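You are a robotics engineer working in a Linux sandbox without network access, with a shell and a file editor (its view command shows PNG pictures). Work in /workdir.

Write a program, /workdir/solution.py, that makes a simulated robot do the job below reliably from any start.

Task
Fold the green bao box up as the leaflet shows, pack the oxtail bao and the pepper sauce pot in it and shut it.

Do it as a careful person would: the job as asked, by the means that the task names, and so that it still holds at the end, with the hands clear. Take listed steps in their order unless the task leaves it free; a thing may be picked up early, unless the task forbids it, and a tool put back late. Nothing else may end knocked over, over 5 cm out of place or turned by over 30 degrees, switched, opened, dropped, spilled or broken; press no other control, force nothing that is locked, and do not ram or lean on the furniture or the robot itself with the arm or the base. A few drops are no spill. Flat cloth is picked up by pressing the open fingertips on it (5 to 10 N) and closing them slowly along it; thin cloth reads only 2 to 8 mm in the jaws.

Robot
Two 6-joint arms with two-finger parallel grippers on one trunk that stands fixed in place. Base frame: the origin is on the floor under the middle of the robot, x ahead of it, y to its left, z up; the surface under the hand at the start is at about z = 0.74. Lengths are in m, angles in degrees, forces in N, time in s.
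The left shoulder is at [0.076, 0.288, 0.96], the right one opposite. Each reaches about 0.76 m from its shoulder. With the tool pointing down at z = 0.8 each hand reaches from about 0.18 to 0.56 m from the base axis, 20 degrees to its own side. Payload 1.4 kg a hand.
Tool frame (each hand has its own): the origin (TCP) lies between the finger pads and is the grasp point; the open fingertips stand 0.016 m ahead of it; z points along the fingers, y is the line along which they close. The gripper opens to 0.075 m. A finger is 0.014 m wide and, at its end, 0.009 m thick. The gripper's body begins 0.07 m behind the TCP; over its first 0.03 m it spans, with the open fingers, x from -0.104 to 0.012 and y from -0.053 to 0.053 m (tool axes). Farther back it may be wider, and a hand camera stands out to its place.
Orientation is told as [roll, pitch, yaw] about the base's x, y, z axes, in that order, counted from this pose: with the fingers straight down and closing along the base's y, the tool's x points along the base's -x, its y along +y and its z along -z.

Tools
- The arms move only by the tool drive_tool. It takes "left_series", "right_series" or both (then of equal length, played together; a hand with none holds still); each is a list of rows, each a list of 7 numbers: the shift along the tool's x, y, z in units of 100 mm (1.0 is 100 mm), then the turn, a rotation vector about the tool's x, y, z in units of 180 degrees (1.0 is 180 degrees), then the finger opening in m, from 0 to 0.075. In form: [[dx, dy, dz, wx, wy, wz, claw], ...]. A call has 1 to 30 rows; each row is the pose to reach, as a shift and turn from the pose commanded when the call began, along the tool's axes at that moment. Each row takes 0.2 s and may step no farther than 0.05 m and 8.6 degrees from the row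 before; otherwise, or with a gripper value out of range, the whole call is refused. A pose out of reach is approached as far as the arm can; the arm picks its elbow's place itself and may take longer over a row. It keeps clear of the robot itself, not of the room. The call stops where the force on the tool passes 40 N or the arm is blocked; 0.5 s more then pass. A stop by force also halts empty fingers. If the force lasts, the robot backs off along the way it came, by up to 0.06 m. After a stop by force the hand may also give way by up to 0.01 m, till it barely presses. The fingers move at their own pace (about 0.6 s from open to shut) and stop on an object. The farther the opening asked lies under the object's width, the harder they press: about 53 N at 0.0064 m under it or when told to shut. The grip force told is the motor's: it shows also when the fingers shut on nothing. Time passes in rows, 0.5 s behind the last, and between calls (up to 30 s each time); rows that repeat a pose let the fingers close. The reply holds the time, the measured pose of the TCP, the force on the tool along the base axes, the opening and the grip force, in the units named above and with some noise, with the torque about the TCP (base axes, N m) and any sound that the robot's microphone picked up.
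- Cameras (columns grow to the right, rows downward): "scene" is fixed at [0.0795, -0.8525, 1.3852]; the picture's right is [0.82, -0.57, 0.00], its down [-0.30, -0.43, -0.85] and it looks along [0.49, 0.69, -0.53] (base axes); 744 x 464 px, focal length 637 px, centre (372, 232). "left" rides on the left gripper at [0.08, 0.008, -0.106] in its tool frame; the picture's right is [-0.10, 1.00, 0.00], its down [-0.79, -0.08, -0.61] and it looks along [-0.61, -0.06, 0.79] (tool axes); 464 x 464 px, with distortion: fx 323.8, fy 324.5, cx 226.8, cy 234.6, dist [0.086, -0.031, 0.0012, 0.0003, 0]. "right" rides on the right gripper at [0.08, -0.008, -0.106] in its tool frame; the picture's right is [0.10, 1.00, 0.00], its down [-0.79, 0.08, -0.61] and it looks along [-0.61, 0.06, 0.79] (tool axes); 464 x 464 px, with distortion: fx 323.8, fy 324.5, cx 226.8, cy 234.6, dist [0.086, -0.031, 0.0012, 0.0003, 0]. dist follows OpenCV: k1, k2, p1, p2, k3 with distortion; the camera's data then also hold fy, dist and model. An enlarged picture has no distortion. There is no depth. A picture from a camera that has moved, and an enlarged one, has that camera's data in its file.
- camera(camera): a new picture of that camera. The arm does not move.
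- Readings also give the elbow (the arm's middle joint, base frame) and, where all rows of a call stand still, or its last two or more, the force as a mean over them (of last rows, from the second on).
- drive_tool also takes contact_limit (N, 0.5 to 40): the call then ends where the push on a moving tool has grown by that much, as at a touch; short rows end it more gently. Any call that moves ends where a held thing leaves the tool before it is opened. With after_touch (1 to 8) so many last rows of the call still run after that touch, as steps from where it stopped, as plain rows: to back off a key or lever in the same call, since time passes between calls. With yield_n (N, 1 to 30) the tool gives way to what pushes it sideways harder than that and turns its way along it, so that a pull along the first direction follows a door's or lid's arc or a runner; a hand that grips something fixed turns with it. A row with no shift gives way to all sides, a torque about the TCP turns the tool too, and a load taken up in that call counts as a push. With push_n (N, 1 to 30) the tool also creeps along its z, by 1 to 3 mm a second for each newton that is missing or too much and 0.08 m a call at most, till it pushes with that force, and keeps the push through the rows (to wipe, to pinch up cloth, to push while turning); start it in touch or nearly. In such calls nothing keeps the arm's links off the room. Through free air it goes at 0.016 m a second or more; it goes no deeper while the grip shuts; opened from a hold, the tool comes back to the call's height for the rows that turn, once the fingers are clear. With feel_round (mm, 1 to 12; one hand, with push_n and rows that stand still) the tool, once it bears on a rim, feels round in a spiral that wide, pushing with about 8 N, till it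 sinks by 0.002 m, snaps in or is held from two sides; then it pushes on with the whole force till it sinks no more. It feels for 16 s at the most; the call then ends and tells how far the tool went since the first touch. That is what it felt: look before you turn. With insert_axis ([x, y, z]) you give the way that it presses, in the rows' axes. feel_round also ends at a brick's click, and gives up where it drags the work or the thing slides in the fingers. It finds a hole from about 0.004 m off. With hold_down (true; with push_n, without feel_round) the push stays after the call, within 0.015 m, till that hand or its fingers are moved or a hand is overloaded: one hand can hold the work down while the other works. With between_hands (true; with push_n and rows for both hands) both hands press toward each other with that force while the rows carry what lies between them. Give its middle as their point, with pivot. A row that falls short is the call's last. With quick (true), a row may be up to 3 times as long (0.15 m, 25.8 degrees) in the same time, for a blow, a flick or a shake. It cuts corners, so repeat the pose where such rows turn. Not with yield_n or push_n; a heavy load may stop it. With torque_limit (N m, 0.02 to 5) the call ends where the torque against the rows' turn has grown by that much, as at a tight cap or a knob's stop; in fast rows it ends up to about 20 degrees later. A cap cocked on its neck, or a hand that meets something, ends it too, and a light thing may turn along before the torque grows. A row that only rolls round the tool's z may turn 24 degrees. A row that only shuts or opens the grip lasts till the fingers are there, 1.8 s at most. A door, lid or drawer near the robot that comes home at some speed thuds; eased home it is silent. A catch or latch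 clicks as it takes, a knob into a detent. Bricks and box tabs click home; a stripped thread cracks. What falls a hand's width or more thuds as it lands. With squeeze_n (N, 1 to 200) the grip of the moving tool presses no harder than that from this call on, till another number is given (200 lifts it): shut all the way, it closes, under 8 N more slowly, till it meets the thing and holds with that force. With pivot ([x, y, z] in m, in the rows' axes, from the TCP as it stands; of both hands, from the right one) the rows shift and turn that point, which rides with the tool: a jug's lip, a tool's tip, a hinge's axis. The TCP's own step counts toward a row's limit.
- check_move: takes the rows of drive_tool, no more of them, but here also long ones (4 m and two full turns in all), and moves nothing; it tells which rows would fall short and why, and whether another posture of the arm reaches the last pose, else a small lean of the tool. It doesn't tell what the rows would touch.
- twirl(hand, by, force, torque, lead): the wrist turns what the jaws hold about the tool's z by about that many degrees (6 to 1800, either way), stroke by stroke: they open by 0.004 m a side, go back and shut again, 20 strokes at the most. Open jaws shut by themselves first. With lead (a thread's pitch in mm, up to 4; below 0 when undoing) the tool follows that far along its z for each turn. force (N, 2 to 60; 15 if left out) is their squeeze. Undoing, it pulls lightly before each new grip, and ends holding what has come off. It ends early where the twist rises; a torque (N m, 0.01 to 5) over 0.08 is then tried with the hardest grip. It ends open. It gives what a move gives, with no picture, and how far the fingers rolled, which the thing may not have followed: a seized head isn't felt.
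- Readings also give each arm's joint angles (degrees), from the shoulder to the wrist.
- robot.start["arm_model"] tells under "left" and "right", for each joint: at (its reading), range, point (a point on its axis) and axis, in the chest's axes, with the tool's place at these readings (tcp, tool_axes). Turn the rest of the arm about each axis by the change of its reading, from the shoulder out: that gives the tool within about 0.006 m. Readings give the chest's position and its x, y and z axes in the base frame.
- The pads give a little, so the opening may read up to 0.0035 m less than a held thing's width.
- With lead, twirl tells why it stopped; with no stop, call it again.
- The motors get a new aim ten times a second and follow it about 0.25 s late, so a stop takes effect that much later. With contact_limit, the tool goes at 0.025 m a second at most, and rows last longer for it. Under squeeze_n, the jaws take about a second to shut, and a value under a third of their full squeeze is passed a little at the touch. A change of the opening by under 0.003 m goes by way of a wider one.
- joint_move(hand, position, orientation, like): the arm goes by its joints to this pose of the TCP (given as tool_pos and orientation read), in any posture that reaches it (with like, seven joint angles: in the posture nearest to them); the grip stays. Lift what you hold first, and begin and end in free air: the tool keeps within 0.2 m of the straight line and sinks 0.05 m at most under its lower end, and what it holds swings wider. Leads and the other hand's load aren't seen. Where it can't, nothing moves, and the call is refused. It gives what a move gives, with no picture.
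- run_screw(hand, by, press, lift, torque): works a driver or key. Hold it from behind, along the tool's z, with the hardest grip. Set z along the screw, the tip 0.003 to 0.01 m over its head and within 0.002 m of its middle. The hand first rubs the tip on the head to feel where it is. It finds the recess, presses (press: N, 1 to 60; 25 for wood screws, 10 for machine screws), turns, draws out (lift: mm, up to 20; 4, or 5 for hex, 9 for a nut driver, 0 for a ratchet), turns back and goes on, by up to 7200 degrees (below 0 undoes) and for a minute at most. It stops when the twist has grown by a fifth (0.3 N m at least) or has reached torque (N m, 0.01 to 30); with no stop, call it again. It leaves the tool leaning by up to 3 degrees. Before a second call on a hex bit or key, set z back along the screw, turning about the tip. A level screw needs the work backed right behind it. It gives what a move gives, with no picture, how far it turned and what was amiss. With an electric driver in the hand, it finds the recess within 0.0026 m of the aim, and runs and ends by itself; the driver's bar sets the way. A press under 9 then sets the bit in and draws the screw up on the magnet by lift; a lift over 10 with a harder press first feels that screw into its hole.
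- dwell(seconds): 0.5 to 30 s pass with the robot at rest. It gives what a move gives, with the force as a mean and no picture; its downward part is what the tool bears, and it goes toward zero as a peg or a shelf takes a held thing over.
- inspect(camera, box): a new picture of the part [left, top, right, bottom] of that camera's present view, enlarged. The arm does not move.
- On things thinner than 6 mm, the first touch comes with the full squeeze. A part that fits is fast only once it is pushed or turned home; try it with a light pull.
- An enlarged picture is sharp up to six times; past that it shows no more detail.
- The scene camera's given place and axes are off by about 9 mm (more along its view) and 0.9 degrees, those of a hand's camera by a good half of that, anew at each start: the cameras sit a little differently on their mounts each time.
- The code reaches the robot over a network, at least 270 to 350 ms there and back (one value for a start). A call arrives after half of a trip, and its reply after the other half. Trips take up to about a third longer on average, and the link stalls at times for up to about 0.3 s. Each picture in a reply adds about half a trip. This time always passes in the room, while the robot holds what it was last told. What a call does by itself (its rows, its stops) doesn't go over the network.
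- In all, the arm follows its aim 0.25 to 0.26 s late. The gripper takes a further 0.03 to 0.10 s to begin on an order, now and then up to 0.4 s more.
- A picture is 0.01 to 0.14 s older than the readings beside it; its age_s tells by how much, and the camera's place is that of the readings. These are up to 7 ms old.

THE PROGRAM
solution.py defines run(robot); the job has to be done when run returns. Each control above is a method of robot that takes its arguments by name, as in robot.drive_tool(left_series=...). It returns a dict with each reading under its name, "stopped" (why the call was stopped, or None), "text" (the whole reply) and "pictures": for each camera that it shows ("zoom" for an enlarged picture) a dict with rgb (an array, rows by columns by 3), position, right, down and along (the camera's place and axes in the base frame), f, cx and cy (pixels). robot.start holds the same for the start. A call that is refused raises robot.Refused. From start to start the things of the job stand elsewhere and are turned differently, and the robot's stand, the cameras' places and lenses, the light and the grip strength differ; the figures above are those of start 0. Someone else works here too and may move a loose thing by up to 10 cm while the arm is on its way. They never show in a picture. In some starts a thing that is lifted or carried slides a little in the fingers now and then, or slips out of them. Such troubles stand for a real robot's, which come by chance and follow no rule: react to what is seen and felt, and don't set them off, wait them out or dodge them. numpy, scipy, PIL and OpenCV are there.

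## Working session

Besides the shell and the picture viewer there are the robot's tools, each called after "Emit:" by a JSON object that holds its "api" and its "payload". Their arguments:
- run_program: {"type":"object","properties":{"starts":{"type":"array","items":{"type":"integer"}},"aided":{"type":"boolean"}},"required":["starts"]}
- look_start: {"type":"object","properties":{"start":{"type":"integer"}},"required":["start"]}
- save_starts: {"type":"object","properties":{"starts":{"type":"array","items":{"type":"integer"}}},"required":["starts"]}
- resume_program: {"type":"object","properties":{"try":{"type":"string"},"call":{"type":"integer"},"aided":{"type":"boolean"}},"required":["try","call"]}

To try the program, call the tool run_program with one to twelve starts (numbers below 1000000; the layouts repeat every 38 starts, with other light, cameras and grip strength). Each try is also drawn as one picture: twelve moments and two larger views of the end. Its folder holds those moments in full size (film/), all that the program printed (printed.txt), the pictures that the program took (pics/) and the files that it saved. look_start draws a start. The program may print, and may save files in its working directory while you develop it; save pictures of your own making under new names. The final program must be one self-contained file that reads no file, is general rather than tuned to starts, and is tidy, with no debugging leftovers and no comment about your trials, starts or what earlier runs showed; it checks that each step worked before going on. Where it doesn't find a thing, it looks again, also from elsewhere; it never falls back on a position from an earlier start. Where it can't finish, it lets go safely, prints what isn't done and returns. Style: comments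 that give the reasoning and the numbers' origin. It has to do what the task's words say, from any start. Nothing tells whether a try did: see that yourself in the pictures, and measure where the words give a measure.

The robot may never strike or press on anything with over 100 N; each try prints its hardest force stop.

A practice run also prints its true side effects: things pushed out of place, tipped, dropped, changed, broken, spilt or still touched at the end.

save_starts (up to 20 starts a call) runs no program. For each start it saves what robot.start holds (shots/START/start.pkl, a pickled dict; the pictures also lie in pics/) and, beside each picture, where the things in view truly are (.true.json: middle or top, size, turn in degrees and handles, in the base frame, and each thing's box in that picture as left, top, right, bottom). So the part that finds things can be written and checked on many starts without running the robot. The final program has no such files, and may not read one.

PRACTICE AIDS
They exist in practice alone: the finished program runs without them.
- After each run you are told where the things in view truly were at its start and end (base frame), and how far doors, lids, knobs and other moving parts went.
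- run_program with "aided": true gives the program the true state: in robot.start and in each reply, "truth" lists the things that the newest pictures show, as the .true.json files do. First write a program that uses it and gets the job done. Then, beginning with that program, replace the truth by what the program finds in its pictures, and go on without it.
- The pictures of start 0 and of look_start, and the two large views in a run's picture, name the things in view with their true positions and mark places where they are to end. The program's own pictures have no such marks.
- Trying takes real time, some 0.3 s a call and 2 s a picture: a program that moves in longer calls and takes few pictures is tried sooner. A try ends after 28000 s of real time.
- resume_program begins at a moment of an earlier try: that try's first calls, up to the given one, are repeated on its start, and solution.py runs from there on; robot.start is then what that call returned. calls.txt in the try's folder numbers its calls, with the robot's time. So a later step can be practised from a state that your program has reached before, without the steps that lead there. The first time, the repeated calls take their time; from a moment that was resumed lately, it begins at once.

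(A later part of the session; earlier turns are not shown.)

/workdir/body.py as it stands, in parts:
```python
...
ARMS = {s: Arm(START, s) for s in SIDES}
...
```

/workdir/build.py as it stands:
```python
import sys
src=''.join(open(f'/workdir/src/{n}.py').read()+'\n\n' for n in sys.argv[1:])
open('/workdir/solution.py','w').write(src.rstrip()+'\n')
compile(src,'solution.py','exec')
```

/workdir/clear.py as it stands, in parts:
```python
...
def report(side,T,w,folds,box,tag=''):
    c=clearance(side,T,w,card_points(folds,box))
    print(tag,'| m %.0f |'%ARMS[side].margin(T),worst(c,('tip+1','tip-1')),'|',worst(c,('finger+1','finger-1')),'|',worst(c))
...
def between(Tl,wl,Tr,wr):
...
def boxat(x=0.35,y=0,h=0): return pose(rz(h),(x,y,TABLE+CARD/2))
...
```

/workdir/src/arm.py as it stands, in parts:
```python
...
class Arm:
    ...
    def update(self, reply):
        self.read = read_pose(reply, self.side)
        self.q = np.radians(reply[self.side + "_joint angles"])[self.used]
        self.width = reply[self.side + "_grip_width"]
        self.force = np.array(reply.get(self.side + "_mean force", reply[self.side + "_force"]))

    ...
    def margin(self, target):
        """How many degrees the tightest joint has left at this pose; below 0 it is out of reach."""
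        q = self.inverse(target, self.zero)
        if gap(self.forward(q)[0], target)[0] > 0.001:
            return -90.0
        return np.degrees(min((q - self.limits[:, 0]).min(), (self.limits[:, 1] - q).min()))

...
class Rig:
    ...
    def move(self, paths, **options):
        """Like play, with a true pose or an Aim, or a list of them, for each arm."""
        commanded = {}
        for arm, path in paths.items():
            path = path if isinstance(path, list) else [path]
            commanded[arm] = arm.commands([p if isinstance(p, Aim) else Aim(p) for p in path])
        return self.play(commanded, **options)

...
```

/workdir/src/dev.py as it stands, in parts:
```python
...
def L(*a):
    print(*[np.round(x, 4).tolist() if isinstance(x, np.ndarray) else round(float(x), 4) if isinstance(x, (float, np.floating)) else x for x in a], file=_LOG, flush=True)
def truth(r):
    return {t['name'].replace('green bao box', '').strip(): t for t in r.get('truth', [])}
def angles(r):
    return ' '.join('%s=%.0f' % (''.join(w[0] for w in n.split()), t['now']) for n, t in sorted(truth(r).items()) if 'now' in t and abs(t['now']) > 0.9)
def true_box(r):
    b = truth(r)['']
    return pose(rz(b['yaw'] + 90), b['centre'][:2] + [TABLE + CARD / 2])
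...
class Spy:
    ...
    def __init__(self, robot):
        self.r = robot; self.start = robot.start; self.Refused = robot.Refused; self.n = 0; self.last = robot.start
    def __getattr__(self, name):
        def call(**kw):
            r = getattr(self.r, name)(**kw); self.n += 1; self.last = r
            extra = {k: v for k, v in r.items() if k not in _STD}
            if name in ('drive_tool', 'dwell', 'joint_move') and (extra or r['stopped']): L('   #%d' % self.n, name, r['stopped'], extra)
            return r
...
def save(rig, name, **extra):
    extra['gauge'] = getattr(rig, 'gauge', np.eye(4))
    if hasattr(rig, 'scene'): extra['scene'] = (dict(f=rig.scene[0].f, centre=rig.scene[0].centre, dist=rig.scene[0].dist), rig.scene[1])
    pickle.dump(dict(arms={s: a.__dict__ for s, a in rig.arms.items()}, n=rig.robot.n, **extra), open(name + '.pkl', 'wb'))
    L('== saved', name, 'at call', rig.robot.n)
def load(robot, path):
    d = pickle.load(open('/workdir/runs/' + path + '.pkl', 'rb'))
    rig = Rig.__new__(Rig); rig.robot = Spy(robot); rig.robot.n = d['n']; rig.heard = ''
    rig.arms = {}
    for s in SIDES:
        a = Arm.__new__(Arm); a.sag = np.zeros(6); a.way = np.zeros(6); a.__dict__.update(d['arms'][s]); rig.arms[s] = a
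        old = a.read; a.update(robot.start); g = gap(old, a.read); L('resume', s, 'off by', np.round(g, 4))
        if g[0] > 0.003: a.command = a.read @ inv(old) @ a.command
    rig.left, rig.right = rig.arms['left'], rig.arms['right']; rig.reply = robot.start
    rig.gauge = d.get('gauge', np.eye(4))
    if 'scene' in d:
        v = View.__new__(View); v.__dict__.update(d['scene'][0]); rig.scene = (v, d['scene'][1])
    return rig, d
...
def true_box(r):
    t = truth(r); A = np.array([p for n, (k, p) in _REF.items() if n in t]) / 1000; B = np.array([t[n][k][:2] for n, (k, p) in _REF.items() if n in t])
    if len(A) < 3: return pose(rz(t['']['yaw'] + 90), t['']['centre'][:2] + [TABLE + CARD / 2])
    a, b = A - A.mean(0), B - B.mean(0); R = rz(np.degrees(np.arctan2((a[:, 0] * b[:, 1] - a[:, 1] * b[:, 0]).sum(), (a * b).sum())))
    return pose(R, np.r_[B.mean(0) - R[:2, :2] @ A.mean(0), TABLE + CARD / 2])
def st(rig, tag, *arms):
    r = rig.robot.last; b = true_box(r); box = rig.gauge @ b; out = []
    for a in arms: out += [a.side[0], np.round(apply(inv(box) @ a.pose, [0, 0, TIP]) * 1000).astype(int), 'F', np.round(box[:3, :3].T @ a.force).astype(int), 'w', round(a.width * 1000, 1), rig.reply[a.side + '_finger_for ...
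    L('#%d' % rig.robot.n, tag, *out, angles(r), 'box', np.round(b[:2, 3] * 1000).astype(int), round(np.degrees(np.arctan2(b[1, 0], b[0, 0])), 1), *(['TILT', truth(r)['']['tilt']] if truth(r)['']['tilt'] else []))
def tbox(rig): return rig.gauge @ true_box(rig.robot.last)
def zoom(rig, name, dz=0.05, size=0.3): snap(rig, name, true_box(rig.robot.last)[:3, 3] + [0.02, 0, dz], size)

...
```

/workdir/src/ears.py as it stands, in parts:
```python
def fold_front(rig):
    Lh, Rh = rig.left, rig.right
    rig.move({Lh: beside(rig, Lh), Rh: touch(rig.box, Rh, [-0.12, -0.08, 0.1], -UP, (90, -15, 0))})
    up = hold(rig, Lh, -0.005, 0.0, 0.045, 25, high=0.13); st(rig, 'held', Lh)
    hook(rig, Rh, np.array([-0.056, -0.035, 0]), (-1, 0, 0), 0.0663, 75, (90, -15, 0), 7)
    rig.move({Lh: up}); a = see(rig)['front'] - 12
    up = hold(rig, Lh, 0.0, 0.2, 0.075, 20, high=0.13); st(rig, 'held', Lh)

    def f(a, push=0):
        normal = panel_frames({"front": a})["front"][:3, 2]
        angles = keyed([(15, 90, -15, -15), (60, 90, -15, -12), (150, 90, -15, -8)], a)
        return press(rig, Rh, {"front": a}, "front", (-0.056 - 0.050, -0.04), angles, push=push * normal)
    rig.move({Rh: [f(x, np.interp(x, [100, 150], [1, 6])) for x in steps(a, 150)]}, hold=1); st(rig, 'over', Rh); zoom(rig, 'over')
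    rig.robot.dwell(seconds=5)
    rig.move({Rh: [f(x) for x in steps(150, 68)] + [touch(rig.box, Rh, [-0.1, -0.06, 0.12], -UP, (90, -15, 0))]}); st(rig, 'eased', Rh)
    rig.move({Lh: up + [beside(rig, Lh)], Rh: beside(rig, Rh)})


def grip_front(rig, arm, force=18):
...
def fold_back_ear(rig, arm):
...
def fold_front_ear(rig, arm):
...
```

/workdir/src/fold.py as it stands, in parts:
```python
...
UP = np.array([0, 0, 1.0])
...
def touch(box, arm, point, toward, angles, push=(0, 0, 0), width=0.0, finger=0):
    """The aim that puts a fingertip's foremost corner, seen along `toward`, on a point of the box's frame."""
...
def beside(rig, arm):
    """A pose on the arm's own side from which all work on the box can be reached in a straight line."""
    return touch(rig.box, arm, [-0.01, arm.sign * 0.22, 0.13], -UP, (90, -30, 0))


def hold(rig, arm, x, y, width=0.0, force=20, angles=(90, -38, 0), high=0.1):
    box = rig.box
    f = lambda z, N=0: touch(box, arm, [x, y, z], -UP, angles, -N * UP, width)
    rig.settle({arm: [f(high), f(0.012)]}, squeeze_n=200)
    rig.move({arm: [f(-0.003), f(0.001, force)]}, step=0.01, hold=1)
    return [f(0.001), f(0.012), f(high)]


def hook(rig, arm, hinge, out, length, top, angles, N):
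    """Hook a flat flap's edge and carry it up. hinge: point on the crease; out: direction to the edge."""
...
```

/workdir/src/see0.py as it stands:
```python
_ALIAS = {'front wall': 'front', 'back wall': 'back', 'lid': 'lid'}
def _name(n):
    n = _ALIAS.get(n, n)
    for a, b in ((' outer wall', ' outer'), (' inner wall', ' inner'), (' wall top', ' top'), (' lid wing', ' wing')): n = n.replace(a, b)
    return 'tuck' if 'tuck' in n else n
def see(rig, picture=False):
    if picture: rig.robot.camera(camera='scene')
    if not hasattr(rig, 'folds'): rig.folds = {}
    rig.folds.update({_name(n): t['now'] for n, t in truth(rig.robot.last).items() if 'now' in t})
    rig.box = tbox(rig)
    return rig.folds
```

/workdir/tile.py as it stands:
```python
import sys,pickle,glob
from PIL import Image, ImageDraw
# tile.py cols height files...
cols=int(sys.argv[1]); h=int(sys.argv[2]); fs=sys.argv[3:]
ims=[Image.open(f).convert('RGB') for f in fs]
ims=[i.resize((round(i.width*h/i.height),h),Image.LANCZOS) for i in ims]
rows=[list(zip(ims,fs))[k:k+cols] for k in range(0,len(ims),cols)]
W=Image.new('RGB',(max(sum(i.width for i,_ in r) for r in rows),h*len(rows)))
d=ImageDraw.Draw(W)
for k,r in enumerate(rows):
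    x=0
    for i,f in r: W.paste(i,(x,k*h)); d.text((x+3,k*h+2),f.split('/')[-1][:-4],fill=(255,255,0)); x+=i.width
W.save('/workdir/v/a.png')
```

```bash
cd /workdir; cat src/calib.py src/vision0.py src/move.py src/g1.py src/f1.py; cat clear.py body.py; cat plan5.py | head -80
```

```text
def find_tip(light, guess):
    """The pixel of a fingertip's end, in a picture in which the finger is the darkest thing."""
    x0, y0 = np.round(guess).astype(int) - 36
    patch = cv2.resize(light[y0:y0 + 72, x0:x0 + 72], None, fx=4, fy=4, interpolation=cv2.INTER_CUBIC)
    level = 0.5 * (np.percentile(patch, 4) + np.percentile(patch[:100], 20))
    labels = cv2.connectedComponents((patch < level).astype(np.uint8))[1]
    foot = labels[-1][labels[-1] > 0]
    if not len(foot):
        return None
    rows, cols = np.nonzero(labels == np.bincount(foot).argmax())
    top = rows.min()
    if top == 0:
        return None
    return np.array([x0 + (cols[np.abs(rows - top - 10) <= 4].mean() + 0.5) / 4, y0 + top / 4]) - 0.5


def hand(tip, yaw=0.0, pitch=0.0, roll=0.0, at=(0, 0, TIP)):
    """The tool pose that puts the tool's point `at` on `tip`."""
    R = rz(yaw) @ ry(pitch) @ rx(roll) @ DOWN
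    return pose(R, np.asarray(tip, float) - R @ at)


def calibrate(rig, box, shots):
    """Fit joint errors, camera mounts and the blank's place to the camera poses that the blank shows."""
    data = {}
    for arm in rig.arms.values():
        own = [s for s in shots if s["arm"] is arm]
        view, width = own[0]["view"], own[0]["width"]
        ends = np.array([[0.006, s * (width / 2 + 0.001), 0.0142] for s in (-1, 1)])
        light = np.median([s["view"].light for s in own], 0).astype(np.float32)
        tips = [find_tip(light, guess) for guess in view.pixels(apply(inv(arm.told_mount), ends))]
        data[arm] = own, view, ends, np.array(tips), [(arm.loads(s["q"]), inv(arm.forward(s["q"])[0]) @ s["read"]) for s in own]
    spread = np.r_[[0.005] * 3, [0.01] * 3, np.radians([0.7, 0.7, 0.7, 2, 1, 2]),
                   np.radians([1e-3, 0.3, 1, 1, 1, 1e-3]), np.radians([1e-3, 0.3, 0.1, 0.25, 0.25, 0.25])]
    spread = np.r_[0.02, 0.02, 0.05, spread, spread]

    def unpack(x):
        for arm, own in zip(data, x[3:].reshape(2, -1)):
            arm.mount = arm.told_mount @ pose(rot(own[3:6]), own[:3])
            arm.error = own[6:].reshape(3, 6)
        return pose(rot([0, 0, x[2]]) @ box[:3, :3], box[:3, 3] + [x[0], x[1], 0])

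    def misses(x):
        place, result = unpack(x), [x / spread]
        for arm, (own, view, ends, tips, known) in data.items():
            result.append((view.pixels(apply(inv(arm.mount), ends)) - tips).ravel() / 0.4)
            for shot, (loads, tool) in zip(own, known):
                T = arm.forward(shot["q"] + (arm.error * loads).sum(0))[0] @ tool
                seen = place @ shot["camera"] @ inv(arm.mount)
                result += [(seen[:3, 3] - T[:3, 3]) / 0.0007, rotvec(seen[:3, :3] @ T[:3, :3].T) / 0.003]
        return np.concatenate(result)

    fit = least_squares(misses, np.zeros(len(spread)), x_scale=spread, loss="soft_l1", f_scale=2, max_nfev=12)
    L('calib', fit.cost, fit.nfev, np.round(fit.x[:3], 4))
    for arm in data: L(arm.side, np.round(arm.mount[:3, 3] * 1000, 1), np.round(np.degrees(arm.error), 2))
    L('rms', np.sqrt(np.mean(fit.fun[len(spread):] ** 2)), 'max', np.abs(fit.fun[len(spread):]).max())
    return unpack(fit.x)


def survey(rig, box):
    shots = []
    for arm, s in ((rig.left, 1), (rig.right, -1)):
        other = rig.right if arm is rig.left else rig.left
        rig.move({other: Aim(hand([0.27, -s * 0.4, 0.92]), OPEN)}, step=0.045)
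        for x, y, h, yaw, pitch, roll in (
                (0.0, 0.10, 0.12, 0, 0, -15), (0.0, 0.06, 0.11, -50, 0, 0), (0.02, 0.07, 0.09, -90, -15, 10),
                (0.06, 0.05, 0.10, -90, -20, -25), (0.0, 0.0, 0.10, -40, -15, -25), (0.0, 0.02, 0.10, 0, -25, 0),
                (0.04, 0.02, 0.12, 0, -5, -40), (0.0, 0.10, 0.10, 45, 0, 0), (0.06, 0.10, 0.08, 0, 10, -20)):
            T = hand(box[:3, 3] + [x - 0.03, s * y, h], s * yaw, pitch, s * roll)
            if arm.margin(T) < 4:
                L('skip', arm.side, x, y, yaw, pitch, roll)
                continue
            rig.move({arm: Aim(T, OPEN)}, step=0.045, hold=2)
            view = rig.look(arm.side)
            camera, count = fit_flat(view, inv(box) @ arm.camera)
            L(arm.side, count)
            shots.append(dict(arm=arm, view=view, camera=camera, q=arm.q, read=arm.read, width=arm.width))
    return calibrate(rig, box, shots)
from scipy.optimize import least_squares
FLAT = panel_frames({})
_out = first_hit(FLAT, np.array([0, 0, 1.0]), RIM_POINT + RIM_NORMAL * 0.004)[1] < 0
P0 = RIM_POINT[_out] + [0, 0, CARD / 2]; N0 = RIM_NORMAL[_out]; T0 = np.cross([0, 0, 1], N0)
def fit_flat(v, C, reaches=(45, 25, 12, 6, 3, 3)):
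    C0 = C.copy(); x = np.zeros(6)
    dark = ((v.light < 90) & (v.green < 0.12 * v.light + 4)).astype(np.uint8)
    dark = cv2.morphologyEx(dark, cv2.MORPH_OPEN, np.ones((3, 3)))
    v.blocked = cv2.dilate(dark, np.ones((7, 7))).astype(np.float32)
    cam = lambda x: C0 @ pose(rot(x[3:]), x[:3])
    for reach in reaches:
        W = inv(cam(x)); uv = v.pixels(apply(W, P0)); t = v.pixels(apply(W, P0 + T0 * 1e-3)) - uv; o = v.pixels(apply(W, P0 + N0 * 1e-3)) - uv
        n = np.c_[t[:, 1], -t[:, 0]]; n /= np.linalg.norm(n, axis=1)[:, None] + 1e-9; n *= np.sign((n * o).sum(1))[:, None]
        s = np.arange(-reach - 2, reach + 2.01, 0.5)
        line = uv[:, None] + n[:, None] * s[None, :, None]
        g = v.sample(v.green, line); b = v.sample(v.blocked, line, 1.0)
        d = g[:, :-4] - g[:, 4:]; d[np.isnan(d) | (b[:, 2:-2] > 0)] = 0; s = s[2:-2]
        k = np.argmax(d * (1 - 0.4 * (s / reach) ** 2), 1); k = np.clip(k, 2, len(s) - 3); i = np.arange(len(k))
        w = np.maximum(d[i[:, None], k[:, None] + np.arange(-2, 3)] - 0.6 * d[i, k][:, None], 0) + 1e-9
        off = (w * s[k[:, None] + np.arange(-2, 3)]).sum(1) / w.sum(1)
        ok = d[i, k] > 8
        tgt = (uv * n).sum(1) + off
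        f = lambda x: np.r_[((v.pixels(apply(inv(cam(x)), P0[ok])) * n[ok]).sum(1) - tgt[ok]), x[:3] / 0.01 * reach * 0.2, x[3:] / 0.06 * reach * 0.2]
        r = least_squares(f, x, loss='cauchy', f_scale=max(0.5, reach / 6), x_scale=[.01] * 3 + [.05] * 3); x = r.x
    return cam(x), int((np.abs(r.fun[:-6]) < 1).sum())
def heading(T):
    return np.degrees(np.arctan2(T[1, 0], T[0, 0]))


def rest(rig, *arms):
    rig.move({arm: hand([0.3, arm.sign * 0.3, 0.93], 0, -10, -arm.sign * 15) for arm in arms}, step=0.045)


def drag(rig, arm, box, goal):
    """Slide the blank under two fingertips pressed on its floor."""
    turn = heading(goal) - heading(box)
    yaw = -heading(box) - turn / 2

    def f(B, z, push=(0, 0, 0)):
        return Aim(B @ hand([0, 0, z], yaw), OPEN, push)

    way = goal[:3, 3] - box[:3, 3]
    push = np.array([0, 0, -6.0]) + 2.0 * way / max(np.linalg.norm(way), 0.02)
    rig.settle({arm: [f(box, 0.09), f(box, 0.012)]}, squeeze_n=200)
    rig.move({arm: f(box, -0.003)}, step=0.008)
    rig.move({arm: f(box, 0.001, (0, 0, -6))}, step=0.01)
    rig.move({arm: [f(blend(box, goal, s), 0.001, push) for s in np.linspace(0, 1, 6)]}, step=0.015, turn=5, hold=1); st(rig, 'dragged', arm)
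    here = arm.pose
    rig.move({arm: [pose(None, (0, 0, z)) @ here for z in (0.0, 0.015, 0.09)]}); st(rig, 'up', arm)


def shift(rig, arm, centre, yaw, to, height):
    f = lambda p, z, grip=None: Aim(hand([p[0], p[1], TABLE + z], yaw, -10), grip)
    rig.settle({arm: [f(centre, 0.1, OPEN), f(centre, 0.06)]}, squeeze_n=200)
    rig.move({arm: f(centre, height)}, step=0.015, hold=1)
    rig.move({arm: f(centre, height, 0.0)}, hold=6, squeeze_n=10); L('grip', arm.width, arm.force)
    rig.move({arm: [f(centre, 0.07), f(to, 0.07)]}, step=0.02); L('carried', arm.width)
    rig.move({arm: f(to, height)}, step=0.012, hold=1)
    rig.move({arm: f(to, height, OPEN)}, hold=3, squeeze_n=200)
    rig.move({arm: f(to, 0.1)})
def drag2(rig, box, goal, N=10):
    spots = {arm: np.array([0.0, arm.sign * 0.19, 0]) for arm in rig.arms.values()}
    def f(arm, B, z, push=(0, 0, 0)):
        p = apply(B, spots[arm] + [0, 0, z])
        return Aim(pose(grasp_axes(arm, 0, -5, 0), p - grasp_axes(arm, 0, -5, 0) @ [0, 0, TIP]), 0.0, push)
    rig.settle({a: [f(a, box, 0.09), f(a, box, 0.012)] for a in spots}, squeeze_n=200)
    rig.move({a: f(a, box, -0.003) for a in spots}, step=0.008)
    rig.move({a: f(a, box, 0.001, (0, 0, -N)) for a in spots}, step=0.01, hold=1); st(rig, 'pressed', *spots)
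    way = {a: apply(goal, spots[a]) - apply(box, spots[a]) for a in spots}
    push = {a: np.array([0, 0, -N]) + 0.35 * N * way[a] / max(np.linalg.norm(way[a]), 0.01) for a in spots}
    rig.move({a: [f(a, blend(box, goal, s), 0.001, push[a]) for s in np.linspace(0, 1, 6)] for a in spots}, step=0.01, turn=5, hold=1); st(rig, 'dragged', *spots)
    rig.move({a: [pose(None, (0, 0, z)) @ a.pose for z in (0.0, 0.015, 0.09)] for a in spots}); st(rig, 'up', *spots)

def run(robot):
    rig, d = load(robot, '031_start0/cal'); Lh, Rh = rig.left, rig.right
    rig.robot.camera(camera='scene'); st(rig, 'begin')
    goal = pose(rz(20), (0.375, 0, TABLE + CARD / 2))
    for _ in range(2):
        d, a = gap(tbox(rig), goal)
        if d < 0.01 and a < 3: break
        drag2(rig, tbox(rig), goal)
    save(rig, 'placed')
    rest(rig, Rh)
    up = hold(rig, Lh, tbox(rig), 0.025, 0.015, 0.045, 22); st(rig, 'held', Lh)
    carry(rig, Rh, tbox(rig), np.array([-0.056, -0.035, 0]), (-1, 0, 0), 0.0663, 75, (90, -10, 0), 5)
    rig.move({Lh: up})
    up = hold(rig, Lh, tbox(rig), 0.0, 0.2, 0.075, 20, 40); st(rig, 'held', Lh)
    keys = [(15, 90, -15, -15), (60, 90, -15, -10), (145, 90, -15, 0)]
    sw = lambda a, b: sweep(rig, Rh, tbox(rig), {}, 'front', (-0.056 - 0.052, -0.04), a, b, keys)
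    rig.move({Rh: sw(20, 145)}, hold=1); st(rig, 'over', Rh); zoom(rig, 'over')
    rig.robot.dwell(seconds=5)
    rig.move({Rh: sw(145, 55)}, hold=1); st(rig, 'back', Rh)
    rig.move({Rh: touch(tbox(rig), Rh, [-0.12, -0.06, 0.12], [0, 0, -1], (60, -15, 0)), Lh: up})
    rest(rig, Lh, Rh)
    zoom(rig, 'front'); save(rig, 'front')
def run(robot):
    rig = Rig(Spy(robot)); Lh, Rh = rig.left, rig.right; rig.gauge = np.eye(4)
    v = View(robot.start['pictures']['scene']); rig.scene = (v, v.told); t0 = truth(robot.start)
    box = survey(rig, true_box(robot.start))
    rest(rig, Lh, Rh)
    rig.robot.camera(camera='scene'); rig.gauge = box @ inv(true_box(rig.robot.last)); t0.update(truth(rig.robot.last))
    b, p = t0['oxtail bao'], t0['pepper sauce pot']
    shift(rig, Lh, apply(rig.gauge, b['centre']), (b['yaw'] + 90) % 180 - 90, (0.42, 0.50), 0.008)
    shift(rig, Rh, apply(rig.gauge, p['centre']), 0, (0.36, -0.43), 0.008)
    rest(rig, Lh, Rh)
    goal = pose(rz(20), (0.375, 0, box[2, 3]))
    for _ in range(3):
        d, a = gap(tbox(rig), goal)
        if d < 0.01 and a < 3: break
        drag(rig, Rh, tbox(rig), goal)
    box = survey(rig, tbox(rig))
    rest(rig, Lh, Rh)
    rig.robot.camera(camera='scene'); rig.gauge = box @ inv(true_box(rig.robot.last)); L(rig.gauge)
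    st(rig, 'ready', Lh, Rh)
    save(rig, 'cal')
"""offline clearance of hand/arm against the card, table and other arm"""
from body import *
def panel_points(step=0.005):
    out={}
    for i,n in enumerate(NAMES):
        o=PANELS[n][3]; lo,hi=o.min(0),o.max(0)
        g=np.array([[x,y] for x in np.arange(lo[0]+step/2,hi[0],step*1.6) for y in np.arange(lo[1]+step/2,hi[1],step*1.6)]).reshape(-1,2)
        g=g[inside(o,g)] if len(g) else g
        out[n]=np.r_[np.c_[g,np.zeros(len(g))],RIM_POINT[RIM_PANEL==i],np.c_[o,np.zeros(len(o))]]
    return out
PP=panel_points()
def card_points(folds,box=np.eye(4)):
    fr=panel_frames(folds); P=[apply(box@fr[n],PP[n]) for n in NAMES]
    return np.vstack(P), np.concatenate([[i]*len(p) for i,p in enumerate(P)])
_H={}
def hulls(side,w,cut=0.015):
    key=(side,round(w,4),cut)
    if key not in _H:
        P=hand_parts(side,w)
        for k in ('finger+1','finger-1'):
            v=P[k].copy(); t=cut/0.074
            v[:4]=v[:4]+(v[4:]-v[:4])*t; P['tip'+k[-2:]]=np.r_[P[k][:4],v[:4]]; P[k]=v
        _H[key]={n:(np.unique(np.round(ConvexHull(v).equations,6),axis=0),v) for n,v in P.items()}
    return _H[key]
def sd(eq,Q): return (Q@eq[:,:3].T+eq[:,3]).max(1)
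def clearance(side,T,w,pts,arm=True,q=None):
    """part -> (mm, what). T in base frame; pts=(points,labels) in base frame"""
    P,lab=pts; Q=apply(inv(T),P); out={}
    for n,(eq,v) in hulls(side,w).items():
        d=sd(eq,Q); k=d.argmin(); z=apply(T,v)[:,2].min()-TABLE
        out[n]=(d[k]*1000-.8,NAMES[lab[k]]) if d[k]<z else (z*1000,'table')
    if arm:
        a=ARMS[side]; q=a.inverse(T,a.zero) if q is None else q
        for n,v in arm_parts(a,q).items():
            if n in('elbow','upper'): continue
            d=sd(ConvexHull(v).equations,P); k=d.argmin(); z=v[:,2].min()-TABLE
            out[n]=(d[k]*1000-.8,NAMES[lab[k]]) if d[k]<z else (z*1000,'table')
    return out
def worst(c,names=None):
    n=min((k for k in c if (k in names if names else not k.startswith(('tip','finger')))),key=lambda k:c[k][0]); return '%s-%s %.0f'%(n,c[n][1],c[n][0])
def report(side,T,w,folds,box,tag=''):
    c=clearance(side,T,w,card_points(folds,box))
    print(tag,'| m %.0f |'%ARMS[side].margin(T),worst(c,('tip+1','tip-1')),'|',worst(c,('finger+1','finger-1')),'|',worst(c))
def dense(v,n=3):
    h=ConvexHull(v); out=[v]
    for s in h.simplices:
        for a,b in ((0,1),(1,2),(0,2)): out.append(v[s[a]]+np.linspace(0,1,n+2)[1:-1,None]*(v[s[b]]-v[s[a]]))
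    return np.vstack(out)
def between(Tl,wl,Tr,wr):
    A=all_parts('left',Tl,wl); B=all_parts('right',Tr,wr); best=(1,'')
    EA={n:ConvexHull(v).equations for n,v in A.items()}; EB={n:ConvexHull(v).equations for n,v in B.items()}
    DA={n:dense(v) for n,v in A.items()}; DB={n:dense(v) for n,v in B.items()}
    for a in A:
        for b in B:
            d=min(sd(EA[a],DB[b]).min(),sd(EB[b],DA[a]).min())
            if d<best[0]: best=(d,a+'-'+b)
    return '%s %.0f'%(best[1],best[0]*1000)
def boxat(x=0.35,y=0,h=0): return pose(rz(h),(x,y,TABLE+CARD/2))
def sketch(items,folds,box,size=420,span=0.56):
    """three orthographic views; items=[(side,T,w)]"""
    ims=[]; fr=panel_frames(folds); c=box[:3,3]
    for R,o in ((np.array([[0,-1,0],[-1,0,0]]),[0.03,0,0]),(np.array([[0,-1,0],[0,0,-1]]),[0,0,0.2]),(np.array([[1,0,0],[0,0,-1]]),[0,0,0.2])):
        im=np.full((size,size,3),255,np.uint8); pr=lambda X:(X-c-o)@R.T*size/span+size/2
        for n in NAMES:
            cv2.polylines(im,[np.round(pr(apply(box@fr[n],np.c_[PANELS[n][3],np.zeros(len(PANELS[n][3]))]))).astype(np.int32)],True,(0,140,0),1,cv2.LINE_AA)
        for s,T,w in items: draw_parts(im,{k:v for k,v in all_parts(s,T,w).items() if k not in('elbow','upper','fore')},pr,(0,0,220) if s=='right' else (220,0,0))
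        ims.append(im)
    return np.hstack(ims)
"""offline collision model + drawing"""
from offline import *
globals().update(load_src('base','model','vision0','arm','calib','fold'))
from scipy.spatial import ConvexHull
np.set_printoptions(precision=3,suppress=True,linewidth=200)
START = pickle.load(open('/workdir/shots/0/start.pkl','rb'))
ARMS = {s: Arm(START, s) for s in SIDES}
def boxv(x0,x1,y0,y1,z0,z1): return np.array([[x,y,z] for x in (x0,x1) for y in (y0,y1) for z in (z0,z1)])
def cyl(a,b,r,n=10):
    a,b=np.array(a,float),np.array(b,float); d=unit(b-a); u=unit(np.cross(d,[.3,.5,.8])); v=np.cross(d,u)
    t=np.arange(n)*2*np.pi/n; c=r*(np.outer(np.cos(t),u)+np.outer(np.sin(t),v))
    return np.r_[a+c,b+c]
def hand_parts(side,w):
    P={}
    for s in (1,-1):
        P['finger%+d'%s]=np.array([[x,s*(w/2+y),0.016] for x in (-.007,.007) for y in (0,.009)]+[[x,s*(w/2+y),-0.058] for x in (-.074,.007) for y in (0,.022)])
    h=max(0.042,w/2+0.022)
    P['body']=boxv(-.100,.012,-h,h,-.09,-.058)
    P['motor']=cyl((-.044,0,-.09),(-.044,0,-.2),.031)
    cy=0.008 if side=='left' else -0.008
    P['camera']=boxv(.066,.102,cy-.014,cy+.014,-.128,-.092)
    P['stalk']=cyl((-.02,0,-.12),(.08,cy,-.112),.006,4)
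    return P
def arm_parts(arm,q):
    T,p,ax=arm.forward(q); P={}
    c=apply(T,[-.044,0,0]); z=T[:3,2]; foot=c+z*((p[4]-c)@z); out=unit(p[4]-foot)
    P['j6']=cyl(foot+out*.03,foot+out*.088,.031)
    P['j5']=cyl(p[3]-ax[3]*.037,p[3]+ax[3]*.037,.033)
    P['link']=cyl(p[3],foot+out*.04,.028)
    f=unit(p[3]-p[2]); up=np.cross(f,ax[2]); up*=np.sign(up@(p[2]-p[1]))
    P['fore']=cyl(p[2]+up*.05+f*.02,p[3],.036)
    P['elbow']=cyl(p[2]-ax[2]*.045,p[2]+ax[2]*.045,.04)
    P['upper']=cyl(p[1],p[2],.036)
    return P
def all_parts(side,T,w,q=None):
    a=ARMS[side]; q=a.inverse(T,a.zero) if q is None else q
    P={n:apply(T,v) for n,v in hand_parts(side,w).items()}; P.update(arm_parts(a,q)); return P
def draw_parts(im,P,proj,col):
    for v in P.values():
        cv2.polylines(im,[cv2.convexHull(np.round(proj(v)).astype(np.int32))],True,col,1,cv2.LINE_AA)
if __name__=='__main__':
    ims=[]
    for k in (0,12,3):
        st=pickle.load(open(f'shots/{k}/start.pkl','rb')); v=View(st['pictures']['scene']); im=cv2.resize(v.rgb[...,::-1],None,fx=2,fy=2,interpolation=cv2.INTER_CUBIC)
        im=np.clip(255*(im/255.)**.6,0,255).astype(np.uint8)
        for s in SIDES:
            a=Arm(st,s); P={n:apply(a.read,x) for n,x in hand_parts(s,a.width).items()}; P.update(arm_parts(a,a.q))
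            draw_parts(im,P,lambda X:v.pixels(apply(inv(v.told),X))*2+.5,(0,0,255) if s=='right' else (255,0,0))
        ims.append(im[:620,:900] if k!=3 else im[300:920,300:1200])
    cv2.imwrite('v/a.png',np.hstack(ims[::2]))
from clear import *
exec(open('src/fold.py').read()); exec(open('src/ears.py').read())
Lh,Rh=ARMS['left'],ARMS['right']
class R: box=boxat(0.375,0,0); folds={'back':82,'front':86,'right back ear':88,'right front ear':88,'left back ear':88,'left front ear':88}
spot=apply(panel_frames(R.folds)['front'],[-.111,.058,0]); H=R.box@pose(ry(-4)@grasp_axes(Lh,90,-30,0),spot)
report('left',H,0.002,R.folds,R.box,'holder')
for k,(o,i) in zip(ROLL_PATH,((0,25),(0,40),(0,60),(12,60),(30,60),(50,60),(72,60),(90,65),(90,90),(90,120),(90,140))):
    F=dict(R.folds); F.update({'right outer':o,'right top':i/2,'right inner':i/2}); m=[]
    for h in (-20,-10,10,20):
        R.box=boxat(0.375,0,h); m.append(round(Rh.margin(roll_aim(R,Rh,*k).target)))
    R.box=boxat(0.375,0,0); A=roll_aim(R,Rh,*k)
    report('right',A.target,A.grip,F,R.box,f'{k[:2]} {m}'); print('      ',between(H,0.002,A.target,A.grip))
```

View /workdir/start0/pics/000_scene.png

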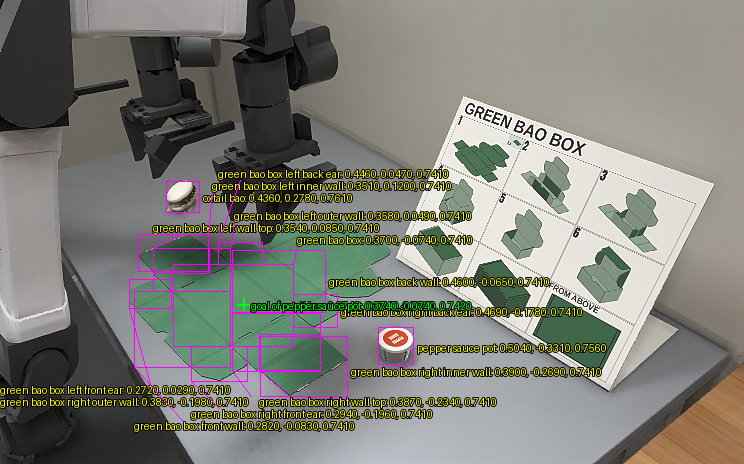

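```bash
cd /workdir; cat > plan6.py <<'E'
from clear import *
exec(open('src/fold.py').read()); exec(open('src/ears.py').read())
Lh,Rh=ARMS['left'],ARMS['right']
for h in (14,0):
  box=boxat(0.375,0,h); F={'back':84}
  for hx,hy,w,ang in ((-0.005,0,0.045,(90,-38,0)),(-0.005,0.02,0.045,(90,-38,0)),(-0.005,0.035,0.045,(90,-38,0)),(0.0,0.035,0.06,(90,-40,0))):
    H=touch(box,Lh,[hx,hy,0],-UP,ang,width=w).target
    report('left',H,w,F,box,f'h{h} holder {hx} {hy}')
    for y in (-0.035,-0.05):
      o=[]
      for a in (0,40,75):
        p=np.array([-0.056-0.0663*np.cos(np.radians(a)),y,0.0663*np.sin(np.radians(a))])
        T=touch(box,Rh,p,np.array([1,0,-1.]),(90,-15,0)).target
        o.append(between(H,w,T,0)+' m%.0f'%Rh.margin(T))
      print('     ',y,o)
E
python3 plan6.py; cat runs/040*/log.txt
```

```text
h14 holder -0.005 0 | m 56 | tip+1-floor -1 | finger+1-floor 9 | j6-tuck 8
      -0.035 ['body-j6 25 m46', 'finger-1-body 20 m52', 'body-body -4 m52']
      -0.05 ['body-j6 20 m44', 'finger-1-body 21 m50', 'body-body -0 m52']
h14 holder -0.005 0.02 | m 52 | tip+1-table 1 | finger+1-floor 8 | j6-tuck 7
      -0.035 ['body-j6 20 m46', 'finger-1-body 21 m52', 'body-body 1 m52']
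      -0.05 ['body-j6 18 m44', 'finger-1-body 23 m50', 'body-body 5 m52']
h14 holder -0.005 0.035 | m 49 | tip+1-table 1 | finger+1-floor 9 | j6-tuck 6
      -0.035 ['body-j6 19 m46', 'finger-1-body 23 m52', 'body-body 5 m52']
      -0.05 ['body-j6 19 m44', 'finger-1-body 21 m50', 'body-body 9 m52']
h14 holder 0.0 0.035 | m 49 | tip+1-table 1 | finger+1-left back ear 8 | j6-tuck 2
      -0.035 ['body-j6 18 m46', 'finger-1-body 21 m52', 'body-body 5 m52']
      -0.05 ['body-j6 21 m44', 'finger-1-body 19 m50', 'body-body 9 m52']
h0 holder -0.005 0 | m 58 | tip+1-floor -1 | finger+1-floor 9 | j6-tuck -2
      -0.035 ['j5-j6 30 m50', 'j5-j6 18 m55', 'body-body -4 m55']
      -0.05 ['body-j6 30 m47', 'finger-1-body 21 m52', 'body-body -0 m56']
h0 holder -0.005 0.02 | m 57 | tip+1-table 1 | finger+1-floor 8 | j6-tuck -3
      -0.035 ['body-j6 30 m50', 'finger-1-body 21 m55', 'body-body 1 m55']
      -0.05 ['body-j6 26 m47', 'finger-1-body 23 m52', 'body-body 5 m56']
h0 holder -0.005 0.035 | m 56 | tip+1-table 1 | finger+1-floor 9 | j6-tuck -4
      -0.035 ['body-j6 28 m50', 'finger-1-body 23 m55', 'body-body 5 m55']
      -0.05 ['body-j6 26 m47', 'finger-1-body 21 m52', 'body-body 9 m56']
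h0 holder 0.0 0.035 | m 54 | tip+1-table 1 | finger+1-left back ear 8 | j6-tuck -8
      -0.035 ['body-j6 26 m50', 'finger-1-body 21 m55', 'body-body 5 m55']
      -0.05 ['body-j6 22 m47', 'finger-1-body 20 m52', 'body-body 9 m56']
resume left off by [0.0012, 0.3606]
resume right off by [0.0005, 0.13]
#143 begin bw=42 rfe=1 box [375, -6] 13.7
#146 held r [0, -197, 3] F [-1, -1, 17] w 75.0 0.0 bw=42 rfe=1 box [375, -6] 13.7
#147 entry l [134, 177, 36] F [5, 1, -3] w 0.0 41.2 rfe=1 box [375, -6] 13.7
#148 under l [139, 70, 39] F [1, 2, 1] w 0.0 40.9 bw=42 rfe=2 row=2 box [375, -7] 13.7 TILT 2
#149 over l [14, 61, 35] F [3, 3, 5] w 0.0 40.2 bw=145 lbe=-6 llw=1 rbe=-6 box [374, -7] 14.1
#151 eased l [87, 70, 47] F [0, 0, 0] w 0.0 41.1 bw=84 lbe=-1 llw=1 rbe=-1 rfe=1 box [374, -7] 14.1
   #154 drive_tool None {'left hand out of reach, approached as far as the arm can': 'row 8 (row 8: the arm would meet the other arm; short by 0.005 m and 0.0 degrees)'}
FAILURE a pose was out of reach
```

```bash
cd /workdir; python3 - <<'E'
import re
s=open('src/ears.py').read()
s=s.replace("""    rig.move({Lh: beside(rig, Lh), Rh: touch(rig.box, Rh, [-0.12, -0.08, 0.1], -UP, (90, -15, 0))})
    up = hold(rig, Lh, -0.005, 0.0, 0.045, 25, high=0.13); st(rig, 'held', Lh)
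    hook(rig, Rh, np.array([-0.056, -0.035, 0]), (-1, 0, 0), 0.0663, 75, (90, -15, 0), 7)""",
"""    rig.move({Lh: beside(rig, Lh), Rh: beside(rig, Rh)})
    up = hold(rig, Lh, -0.010, 0.03, 0.045, 25, (90, -38, -4), high=0.13); st(rig, 'held', Lh)
    rig.move({Rh: touch(rig.box, Rh, [-0.125, -0.12, 0.08], -UP, (90, -25, 0))})
    hook(rig, Rh, np.array([-0.056, -0.04, 0]), (-1, 0, 0), 0.0663, 75, (90, -25, 0), 7)
    rig.move({Rh: touch(rig.box, Rh, [-0.125, -0.06, 0.02], -UP, (90, -20, -10))})""")
open('src/ears.py','w').write(s)
E
python3 build.py base model vision0 arm calib dev see0 fold move walls ears g2
```

```text
(no output)
```

Emit:
{"api": "resume_program", "payload": {"try": "038_start0", "call": 142, "aided": true}}

```text
start 0: the program ran to its end; ended at 363 s after 29 calls; force stops 0; side effects: none; picture: runs/041_start0/film.png
truly, at the start (base frame, m): green bao box middle [0.37, -0.074, 0.741], turned -84.0 degrees; oxtail bao middle [0.436, 0.278, 0.761], turned 51.0 degrees; green bao box inside top [0.374, -0.074, 0.742], turned -84.0 degrees; pepper sauce pot middle [0.504, -0.331, 0.756], turned -177.0 degrees; green bao box left wall top middle [0.354, 0.085, 0.741], turned to 0.0 degrees (shut 90.0, open 0.0); green bao box left outer wall middle [0.358, 0.049, 0.741], turned to -0.0 degrees (shut 90.0, open 0.0); green bao box left inner wall middle [0.351, 0.12, 0.741], turned to 0.0 degrees (shut 90.0, open 0.0); green bao box left front ear middle [0.272, 0.029, 0.741], turned to -0.0 degrees (shut 90.0, open 0.0); green bao box left back ear middle [0.446, 0.047, 0.741], turned to 0.0 degrees (shut 90.0, open 0.0); green bao box right wall top middle [0.387, -0.234, 0.741], turned to 0.0 degrees (shut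 90.0, open 0.0); green bao box right inner wall middle [0.39, -0.269, 0.741], turned to 0.0 degrees (shut 90.0, open 0.0); green bao box right outer wall middle [0.383, -0.198, 0.741], turned to -0.0 degrees (shut 90.0, open 0.0); green bao box right front ear middle [0.294, -0.196, 0.741], turned to -0.0 degrees (shut 90.0, open 0.0); green bao box front wall middle [0.282, -0.083, 0.741], turned to 0.0 degrees (shut 90.0, open 0.0); green bao box right back ear middle [0.469, -0.178, 0.741], turned to 0.0 degrees (shut 90.0, open 0.0); green bao box back wall middle [0.46, -0.065, 0.741], turned to -0.0 degrees (shut 90.0, open 0.0)
truly, at the end (base frame, m): green bao box middle [0.377, -0.009, 0.741], turned -75.0 degrees; oxtail bao middle [0.418, 0.5, 0.761], turned 50.0 degrees; green bao box inside top [0.381, -0.008, 0.742], turned -75.0 degrees; pepper sauce pot middle [0.362, -0.425, 0.756], turned -177.0 degrees; green bao box left lid wing middle [0.417, 0.113, 0.863], turned to 0.9 degrees (shut 90.0, open 0.0); green bao box right lid wing middle [0.472, -0.095, 0.863], turned to 0.3 degrees (shut 90.0, open 0.0); green bao box right inner wall middle [0.427, -0.198, 0.741], turned to 0.4 degrees (shut 90.0, open 0.0); green bao box left inner wall middle [0.327, 0.181, 0.741], turned to 0.4 degrees (shut 90.0, open 0.0); green bao box right wall top middle [0.418, -0.164, 0.741], turned to -0.5 degrees (shut 90.0, open 0.0); green bao box left wall top middle [0.336, 0.146, 0.741], turned to -0.5 degrees (shut 90.0, open 0.0); green bao box right front ear middle [0.349, -0.133, 0.773], turned to -1.0 degrees (shut 90.0, open 0.0); green bao box left front ear middle [0.291, 0.086, 0.773], turned to -1.0 degrees (shut 90.0, open 0.0); green bao box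 right back ear middle [0.464, -0.103, 0.773], turned to -1.1 degrees (shut 90.0, open 0.0); green bao box left back ear middle [0.407, 0.116, 0.773], turned to -1.1 degrees (shut 90.0, open 0.0); green bao box right outer wall middle [0.409, -0.129, 0.741], turned to 0.0 degrees (shut 90.0, open 0.0); green bao box left outer wall middle [0.345, 0.112, 0.741], turned to 0.0 degrees (shut 90.0, open 0.0)
truly, parts that move: green bao box left wall top turns from 90 (shut) to 0 (open) degrees: 0 at the start, -0.5 to 0 on the way, -0.5 at the end; green bao box left outer wall turns from 90 (shut) to 0 (open) degrees: -0 at the start, -0.6 to -0 on the way, 0 at the end; green bao box left inner wall turns from 90 (shut) to 0 (open) degrees: 0 at the start, 0 to 0.5 on the way, 0.4 at the end; green bao box left front ear turns from 90 (shut) to 0 (open) degrees: -0 at the start, -8.1 to -0 on the way, -1 at the end; green bao box left back ear turns from 90 (shut) to 0 (open) degrees: 0 at the start, -13.2 to 0.1 on the way, -1.1 at the end; green bao box right wall top turns from 90 (shut) to 0 (open) degrees: 0 at the start, -0.5 to 0.2 on the way, -0.5 at the end; green bao box right inner wall turns from 90 (shut) to 0 (open) degrees: 0 at the start, 0 to 0.6 on the way, 0.4 at the end; green bao box right outer wall turns from 90 (shut) to 0 (open) degrees: -0 at the start, -0 to 2 on the way, 0 at the end
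```

```bash
cd /workdir; R=$(ls -d runs/*|tail -1); echo $R; cat $R/log.txt $R/printed.txt; python3 tile.py 3 330 $R/s_*
```

```text
runs/041_start0
resume left off by [0.0012, 0.3606]
resume right off by [0.0005, 0.13]
#143 begin bw=42 rfe=1 box [375, -6] 13.7
#146 held r [0, -197, 3] F [-1, -1, 17] w 75.0 0.0 bw=42 rfe=1 box [375, -6] 13.7
#147 entry l [134, 177, 36] F [5, 1, -3] w 0.0 41.2 rfe=1 box [375, -6] 13.7
#148 under l [139, 70, 39] F [1, 2, 1] w 0.0 40.9 bw=42 rfe=2 row=2 box [375, -7] 13.7 TILT 2
#149 over l [14, 61, 35] F [3, 3, 5] w 0.0 40.2 bw=145 lbe=-6 llw=1 rbe=-7 box [374, -7] 14.1
#151 eased l [89, 68, 48] F [2, -1, -1] w 0.0 40.5 bw=84 lbe=-1 llw=1 rbe=-1 rfe=1 box [374, -7] 14.4
#155 held l [-4, 32, 2] F [0, 1, 23] w 45.4 0.0 bw=83 lbe=-1 llw=1 box [376, -9] 14.4
#159 caught r [-127, -29, 4] F [-8, 0, 2] w 0.3 41.1 bw=83 lbe=-1 llw=1 rbe=-1 rfe=1 box [376, -8] 14.8
#160 carried r [-63, -30, 70] F [-3, 0, 2] w 0.3 40.8 bw=83 fw=39 lbe=-1 llw=1 rbe=-1 rfe=1 box [376, -8] 14.8
#161 let go r [-131, -28, 68] F [1, 0, -1] w 0.3 40.5 bw=83 fw=39 lbe=-1 llw=1 rbe=-1 rfe=1 box [376, -8] 14.8
#165 held l [-3, 197, 4] F [0, 0, 16] w 75.2 0.0 bw=83 fw=39 lbe=-1 llw=1 rfe=1 box [377, -9] 14.8
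#166 over r [-29, -43, 25] F [-5, -1, 5] w 0.3 40.9 bw=83 fw=144 lbe=-1 lfe=-5 rbe=-1 rfe=-5 box [377, -8] 14.8
#169 eased r [-102, -51, 123] F [-2, -1, -2] w 0.3 40.9 bw=83 fw=85 lbe=-1 lfe=-1 rfe=-1 box [377, -8] 14.8
== saved walls at call 171
```

```bash
cd /workdir
python3 - <<'E'
s=open('src/dev.py').read()
s=s.replace("self.n += 1; self.last = r","self.n += 1; self.last = r; self.known.update(truth(r))").replace("self.n = 0; self.last = robot.start","self.n = 0; self.last = robot.start; self.known = truth(robot.start)")
s=s.replace("n=rig.robot.n, **extra)","n=rig.robot.n, folds=getattr(rig, 'folds', {}), **extra)").replace("    rig.gauge = d.get('gauge', np.eye(4))\n","    rig.gauge = d.get('gauge', np.eye(4)); rig.folds = d.get('folds', {})\n")
s=s.replace("    r = rig.robot.last; b = true_box(r); box = rig.gauge @ b; out = []","    r = rig.robot.last; b = tb(rig); box = rig.gauge @ b; out = []").replace("angles(r), 'box'","angles(dict(truth=rig.robot.known.values())), 'box'").replace("*(['TILT', truth(r)['']['tilt']] if truth(r)['']['tilt'] else []))","*(['TILT', rig.robot.known['']['tilt']] if rig.robot.known['']['tilt'] else []))")
s=s.replace("def tbox(rig): return rig.gauge @ true_box(rig.robot.last)","def tb(rig): return true_box(rig.robot.last if '' in truth(rig.robot.last) else dict(truth=rig.robot.known.values()))\ndef tbox(rig): return rig.gauge @ tb(rig)").replace("true_box(rig.robot.last)[:3, 3] + [0.02, 0, dz]","tb(rig)[:3, 3] + [0.02, 0, dz]")
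open('src/dev.py','w').write(s)
s=open('src/see0.py').read()
s=s.replace("truth(rig.robot.last).items()","rig.robot.known.items()")
open('src/see0.py','w').write(s)
E
cat > src/g2.py <<'E'
@guarded
def run(robot):
    rig, d = load(robot, '041_start0/walls'); Lh, Rh = rig.left, rig.right
    rig.folds.update(front=85, back=83); L(sorted(rig.robot.known))
    see(rig, True); st(rig, 'begin'); L(sorted(rig.robot.known))
    up = grip_front(rig, Lh); see(rig); zoom(rig, 'grip')
    fold_back_ear(rig, Rh); see(rig)
    fold_front_ear(rig, Rh); see(rig); rig.move({Lh: up + [beside(rig, Lh)], Rh: beside(rig, Rh)}); save(rig, 'rears'); zoom(rig, 'end'); st(rig, 'end')
E
python3 build.py base model vision0 arm calib dev see0 fold move walls ears g2
```

```text
(no output)
```

Emit:
{"api": "resume_program", "payload": {"try": "041_start0", "call": 171, "aided": true}}

```text
start 0: the program ran to its end; ended at 373 s after 7 calls; force stops 0; side effects: bao box left front ear is still touched; picture: runs/042_start0/film.png
truly, at the start (base frame, m): green bao box middle [0.37, -0.074, 0.741], turned -84.0 degrees; oxtail bao middle [0.436, 0.278, 0.761], turned 51.0 degrees; green bao box inside top [0.374, -0.074, 0.742], turned -84.0 degrees; pepper sauce pot middle [0.504, -0.331, 0.756], turned -177.0 degrees; green bao box left wall top middle [0.354, 0.085, 0.741], turned to 0.0 degrees (shut 90.0, open 0.0); green bao box left outer wall middle [0.358, 0.049, 0.741], turned to -0.0 degrees (shut 90.0, open 0.0); green bao box left inner wall middle [0.351, 0.12, 0.741], turned to 0.0 degrees (shut 90.0, open 0.0); green bao box left front ear middle [0.272, 0.029, 0.741], turned to -0.0 degrees (shut 90.0, open 0.0); green bao box left back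 ear middle [0.446, 0.047, 0.741], turned to 0.0 degrees (shut 90.0, open 0.0); green bao box right wall top middle [0.387, -0.234, 0.741], turned to 0.0 degrees (shut 90.0, open 0.0); green bao box right inner wall middle [0.39, -0.269, 0.741], turned to 0.0 degrees (shut 90.0, open 0.0); green bao box right outer wall middle [0.383, -0.198, 0.741], turned to -0.0 degrees (shut 90.0, open 0.0); green bao box right front ear middle [0.294, -0.196, 0.741], turned to -0.0 degrees (shut 90.0, open 0.0); green bao box front wall middle [0.282, -0.083, 0.741], turned to 0.0 degrees (shut 90.0, open 0.0); green bao box right back ear middle [0.469, -0.178, 0.741], turned to 0.0 degrees (shut 90.0, open 0.0); green bao box back wall middle [0.46, -0.065, 0.741], turned to -0.0 degrees (shut 90.0, open 0.0)
truly, at the end (base frame, m): green bao box middle [0.376, -0.008, 0.741], turned -76.0 degrees; oxtail bao middle [0.418, 0.5, 0.761], turned 50.0 degrees; green bao box inside top [0.38, -0.007, 0.742], turned -76.0 degrees; pepper sauce pot middle [0.362, -0.425, 0.756], turned -177.0 degrees; green bao box left front ear middle [0.263, 0.08, 0.741], turned to -0.0 degrees (shut 90.0, open 0.0); green bao box left outer wall middle [0.345, 0.112, 0.741], turned to 0.0 degrees (shut 90.0, open 0.0); green bao box left wall top middle [0.336, 0.147, 0.741], turned to -0.2 degrees (shut 90.0, open 0.0); green bao box front wall middle [0.29, -0.03, 0.741], turned to 0.0 degrees (shut 90.0, open 0.0); green bao box right lid wing middle [0.47, -0.095, 0.863], turned to 0.3 degrees (shut 90.0, open 0.0); green bao box left inner wall middle [0.328, 0.181, 0.741], turned to 0.2 degrees (shut 90.0, open 0.0); green bao box right inner wall middle [0.424, -0.198, 0.741], turned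 to 0.4 degrees (shut 90.0, open 0.0); green bao box right back ear middle [0.462, -0.103, 0.773], turned to -1.1 degrees (shut 90.0, open 0.0); green bao box right wall top middle [0.416, -0.164, 0.741], turned to -0.5 degrees (shut 90.0, open 0.0); green bao box left back ear middle [0.406, 0.116, 0.773], turned to -1.1 degrees (shut 90.0, open 0.0); green bao box right outer wall middle [0.407, -0.129, 0.741], turned to 0.0 degrees (shut 90.0, open 0.0); green bao box back wall middle [0.434, 0.007, 0.774], turned to 83.3 degrees (shut 90.0, open 0.0)
truly, parts that move: green bao box left wall top turns from 90 (shut) to 0 (open) degrees: 0 at the start, -0.2 to 0 on the way, -0.2 at the end; green bao box left outer wall turns from 90 (shut) to 0 (open) degrees: -0 at the start, -0.6 to -0 on the way, 0 at the end; green bao box left inner wall turns from 90 (shut) to 0 (open) degrees: 0 at the start, 0 to 0.4 on the way, 0.2 at the end; green bao box left front ear turns from 90 (shut) to 0 (open) degrees: -0 at the start, -0 to -0 on the way, -0 at the end; green bao box left back ear turns from 90 (shut) to 0 (open) degrees: 0 at the start, -13.1 to 0.1 on the way, -1.1 at the end; green bao box right wall top turns from 90 (shut) to 0 (open) degrees: 0 at the start, -0.5 to 0.2 on the way, -0.5 at the end; green bao box right inner wall turns from 90 (shut) to 0 (open) degrees: 0 at the start, 0 to 0.6 on the way, 0.4 at the end; green bao box right outer wall turns from 90 (shut) to 0 (open) degrees: -0 at the start, -0 to 2 on the way, 0 at the end
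```

```bash
cd /workdir; R=$(ls -d runs/*|tail -1); echo $R; cat $R/log.txt $R/printed.txt; python3 tile.py 2 400 $R/s_*
```

```text
runs/042_start0
resume left off by [0.0007, 0.2236]
resume right off by [0.0006, 0.2236]
['', 'inside', 'left back ear', 'left front ear', 'left inner wall', 'left lid wing', 'left outer wall', 'left wall top', 'oxtail bao', 'pepper sauce pot', 'right back ear', 'right front ear', 'right inner wall', 'right lid wing', 'right outer wall', 'right wall top']
#172 begin lbe=-1 rbe=-1 rfe=1 box [376, -8] 14.3
['', 'inside', 'left back ear', 'left front ear', 'left inner wall', 'left lid wing', 'left outer wall', 'left wall top', 'oxtail bao', 'pepper sauce pot', 'right back ear', 'right front ear', 'right inner wall', 'right lid wing', 'right outer wall', 'right wall top']
#176 gripped l [-87, 100, 5] F [1, -1, 3] w 0.0 40.3 bw=83 lbe=-1 rbe=-1 rfe=1 box [376, -8] 14.2
   #178 drive_tool None {'right hand out of reach, approached as far as the arm can': 'row 4 (row 4: joint 4, 6 at its end (1 is at the shoulder); short by 0.014 m and 4.0 degrees)'}
FAILURE a pose was out of reach
```

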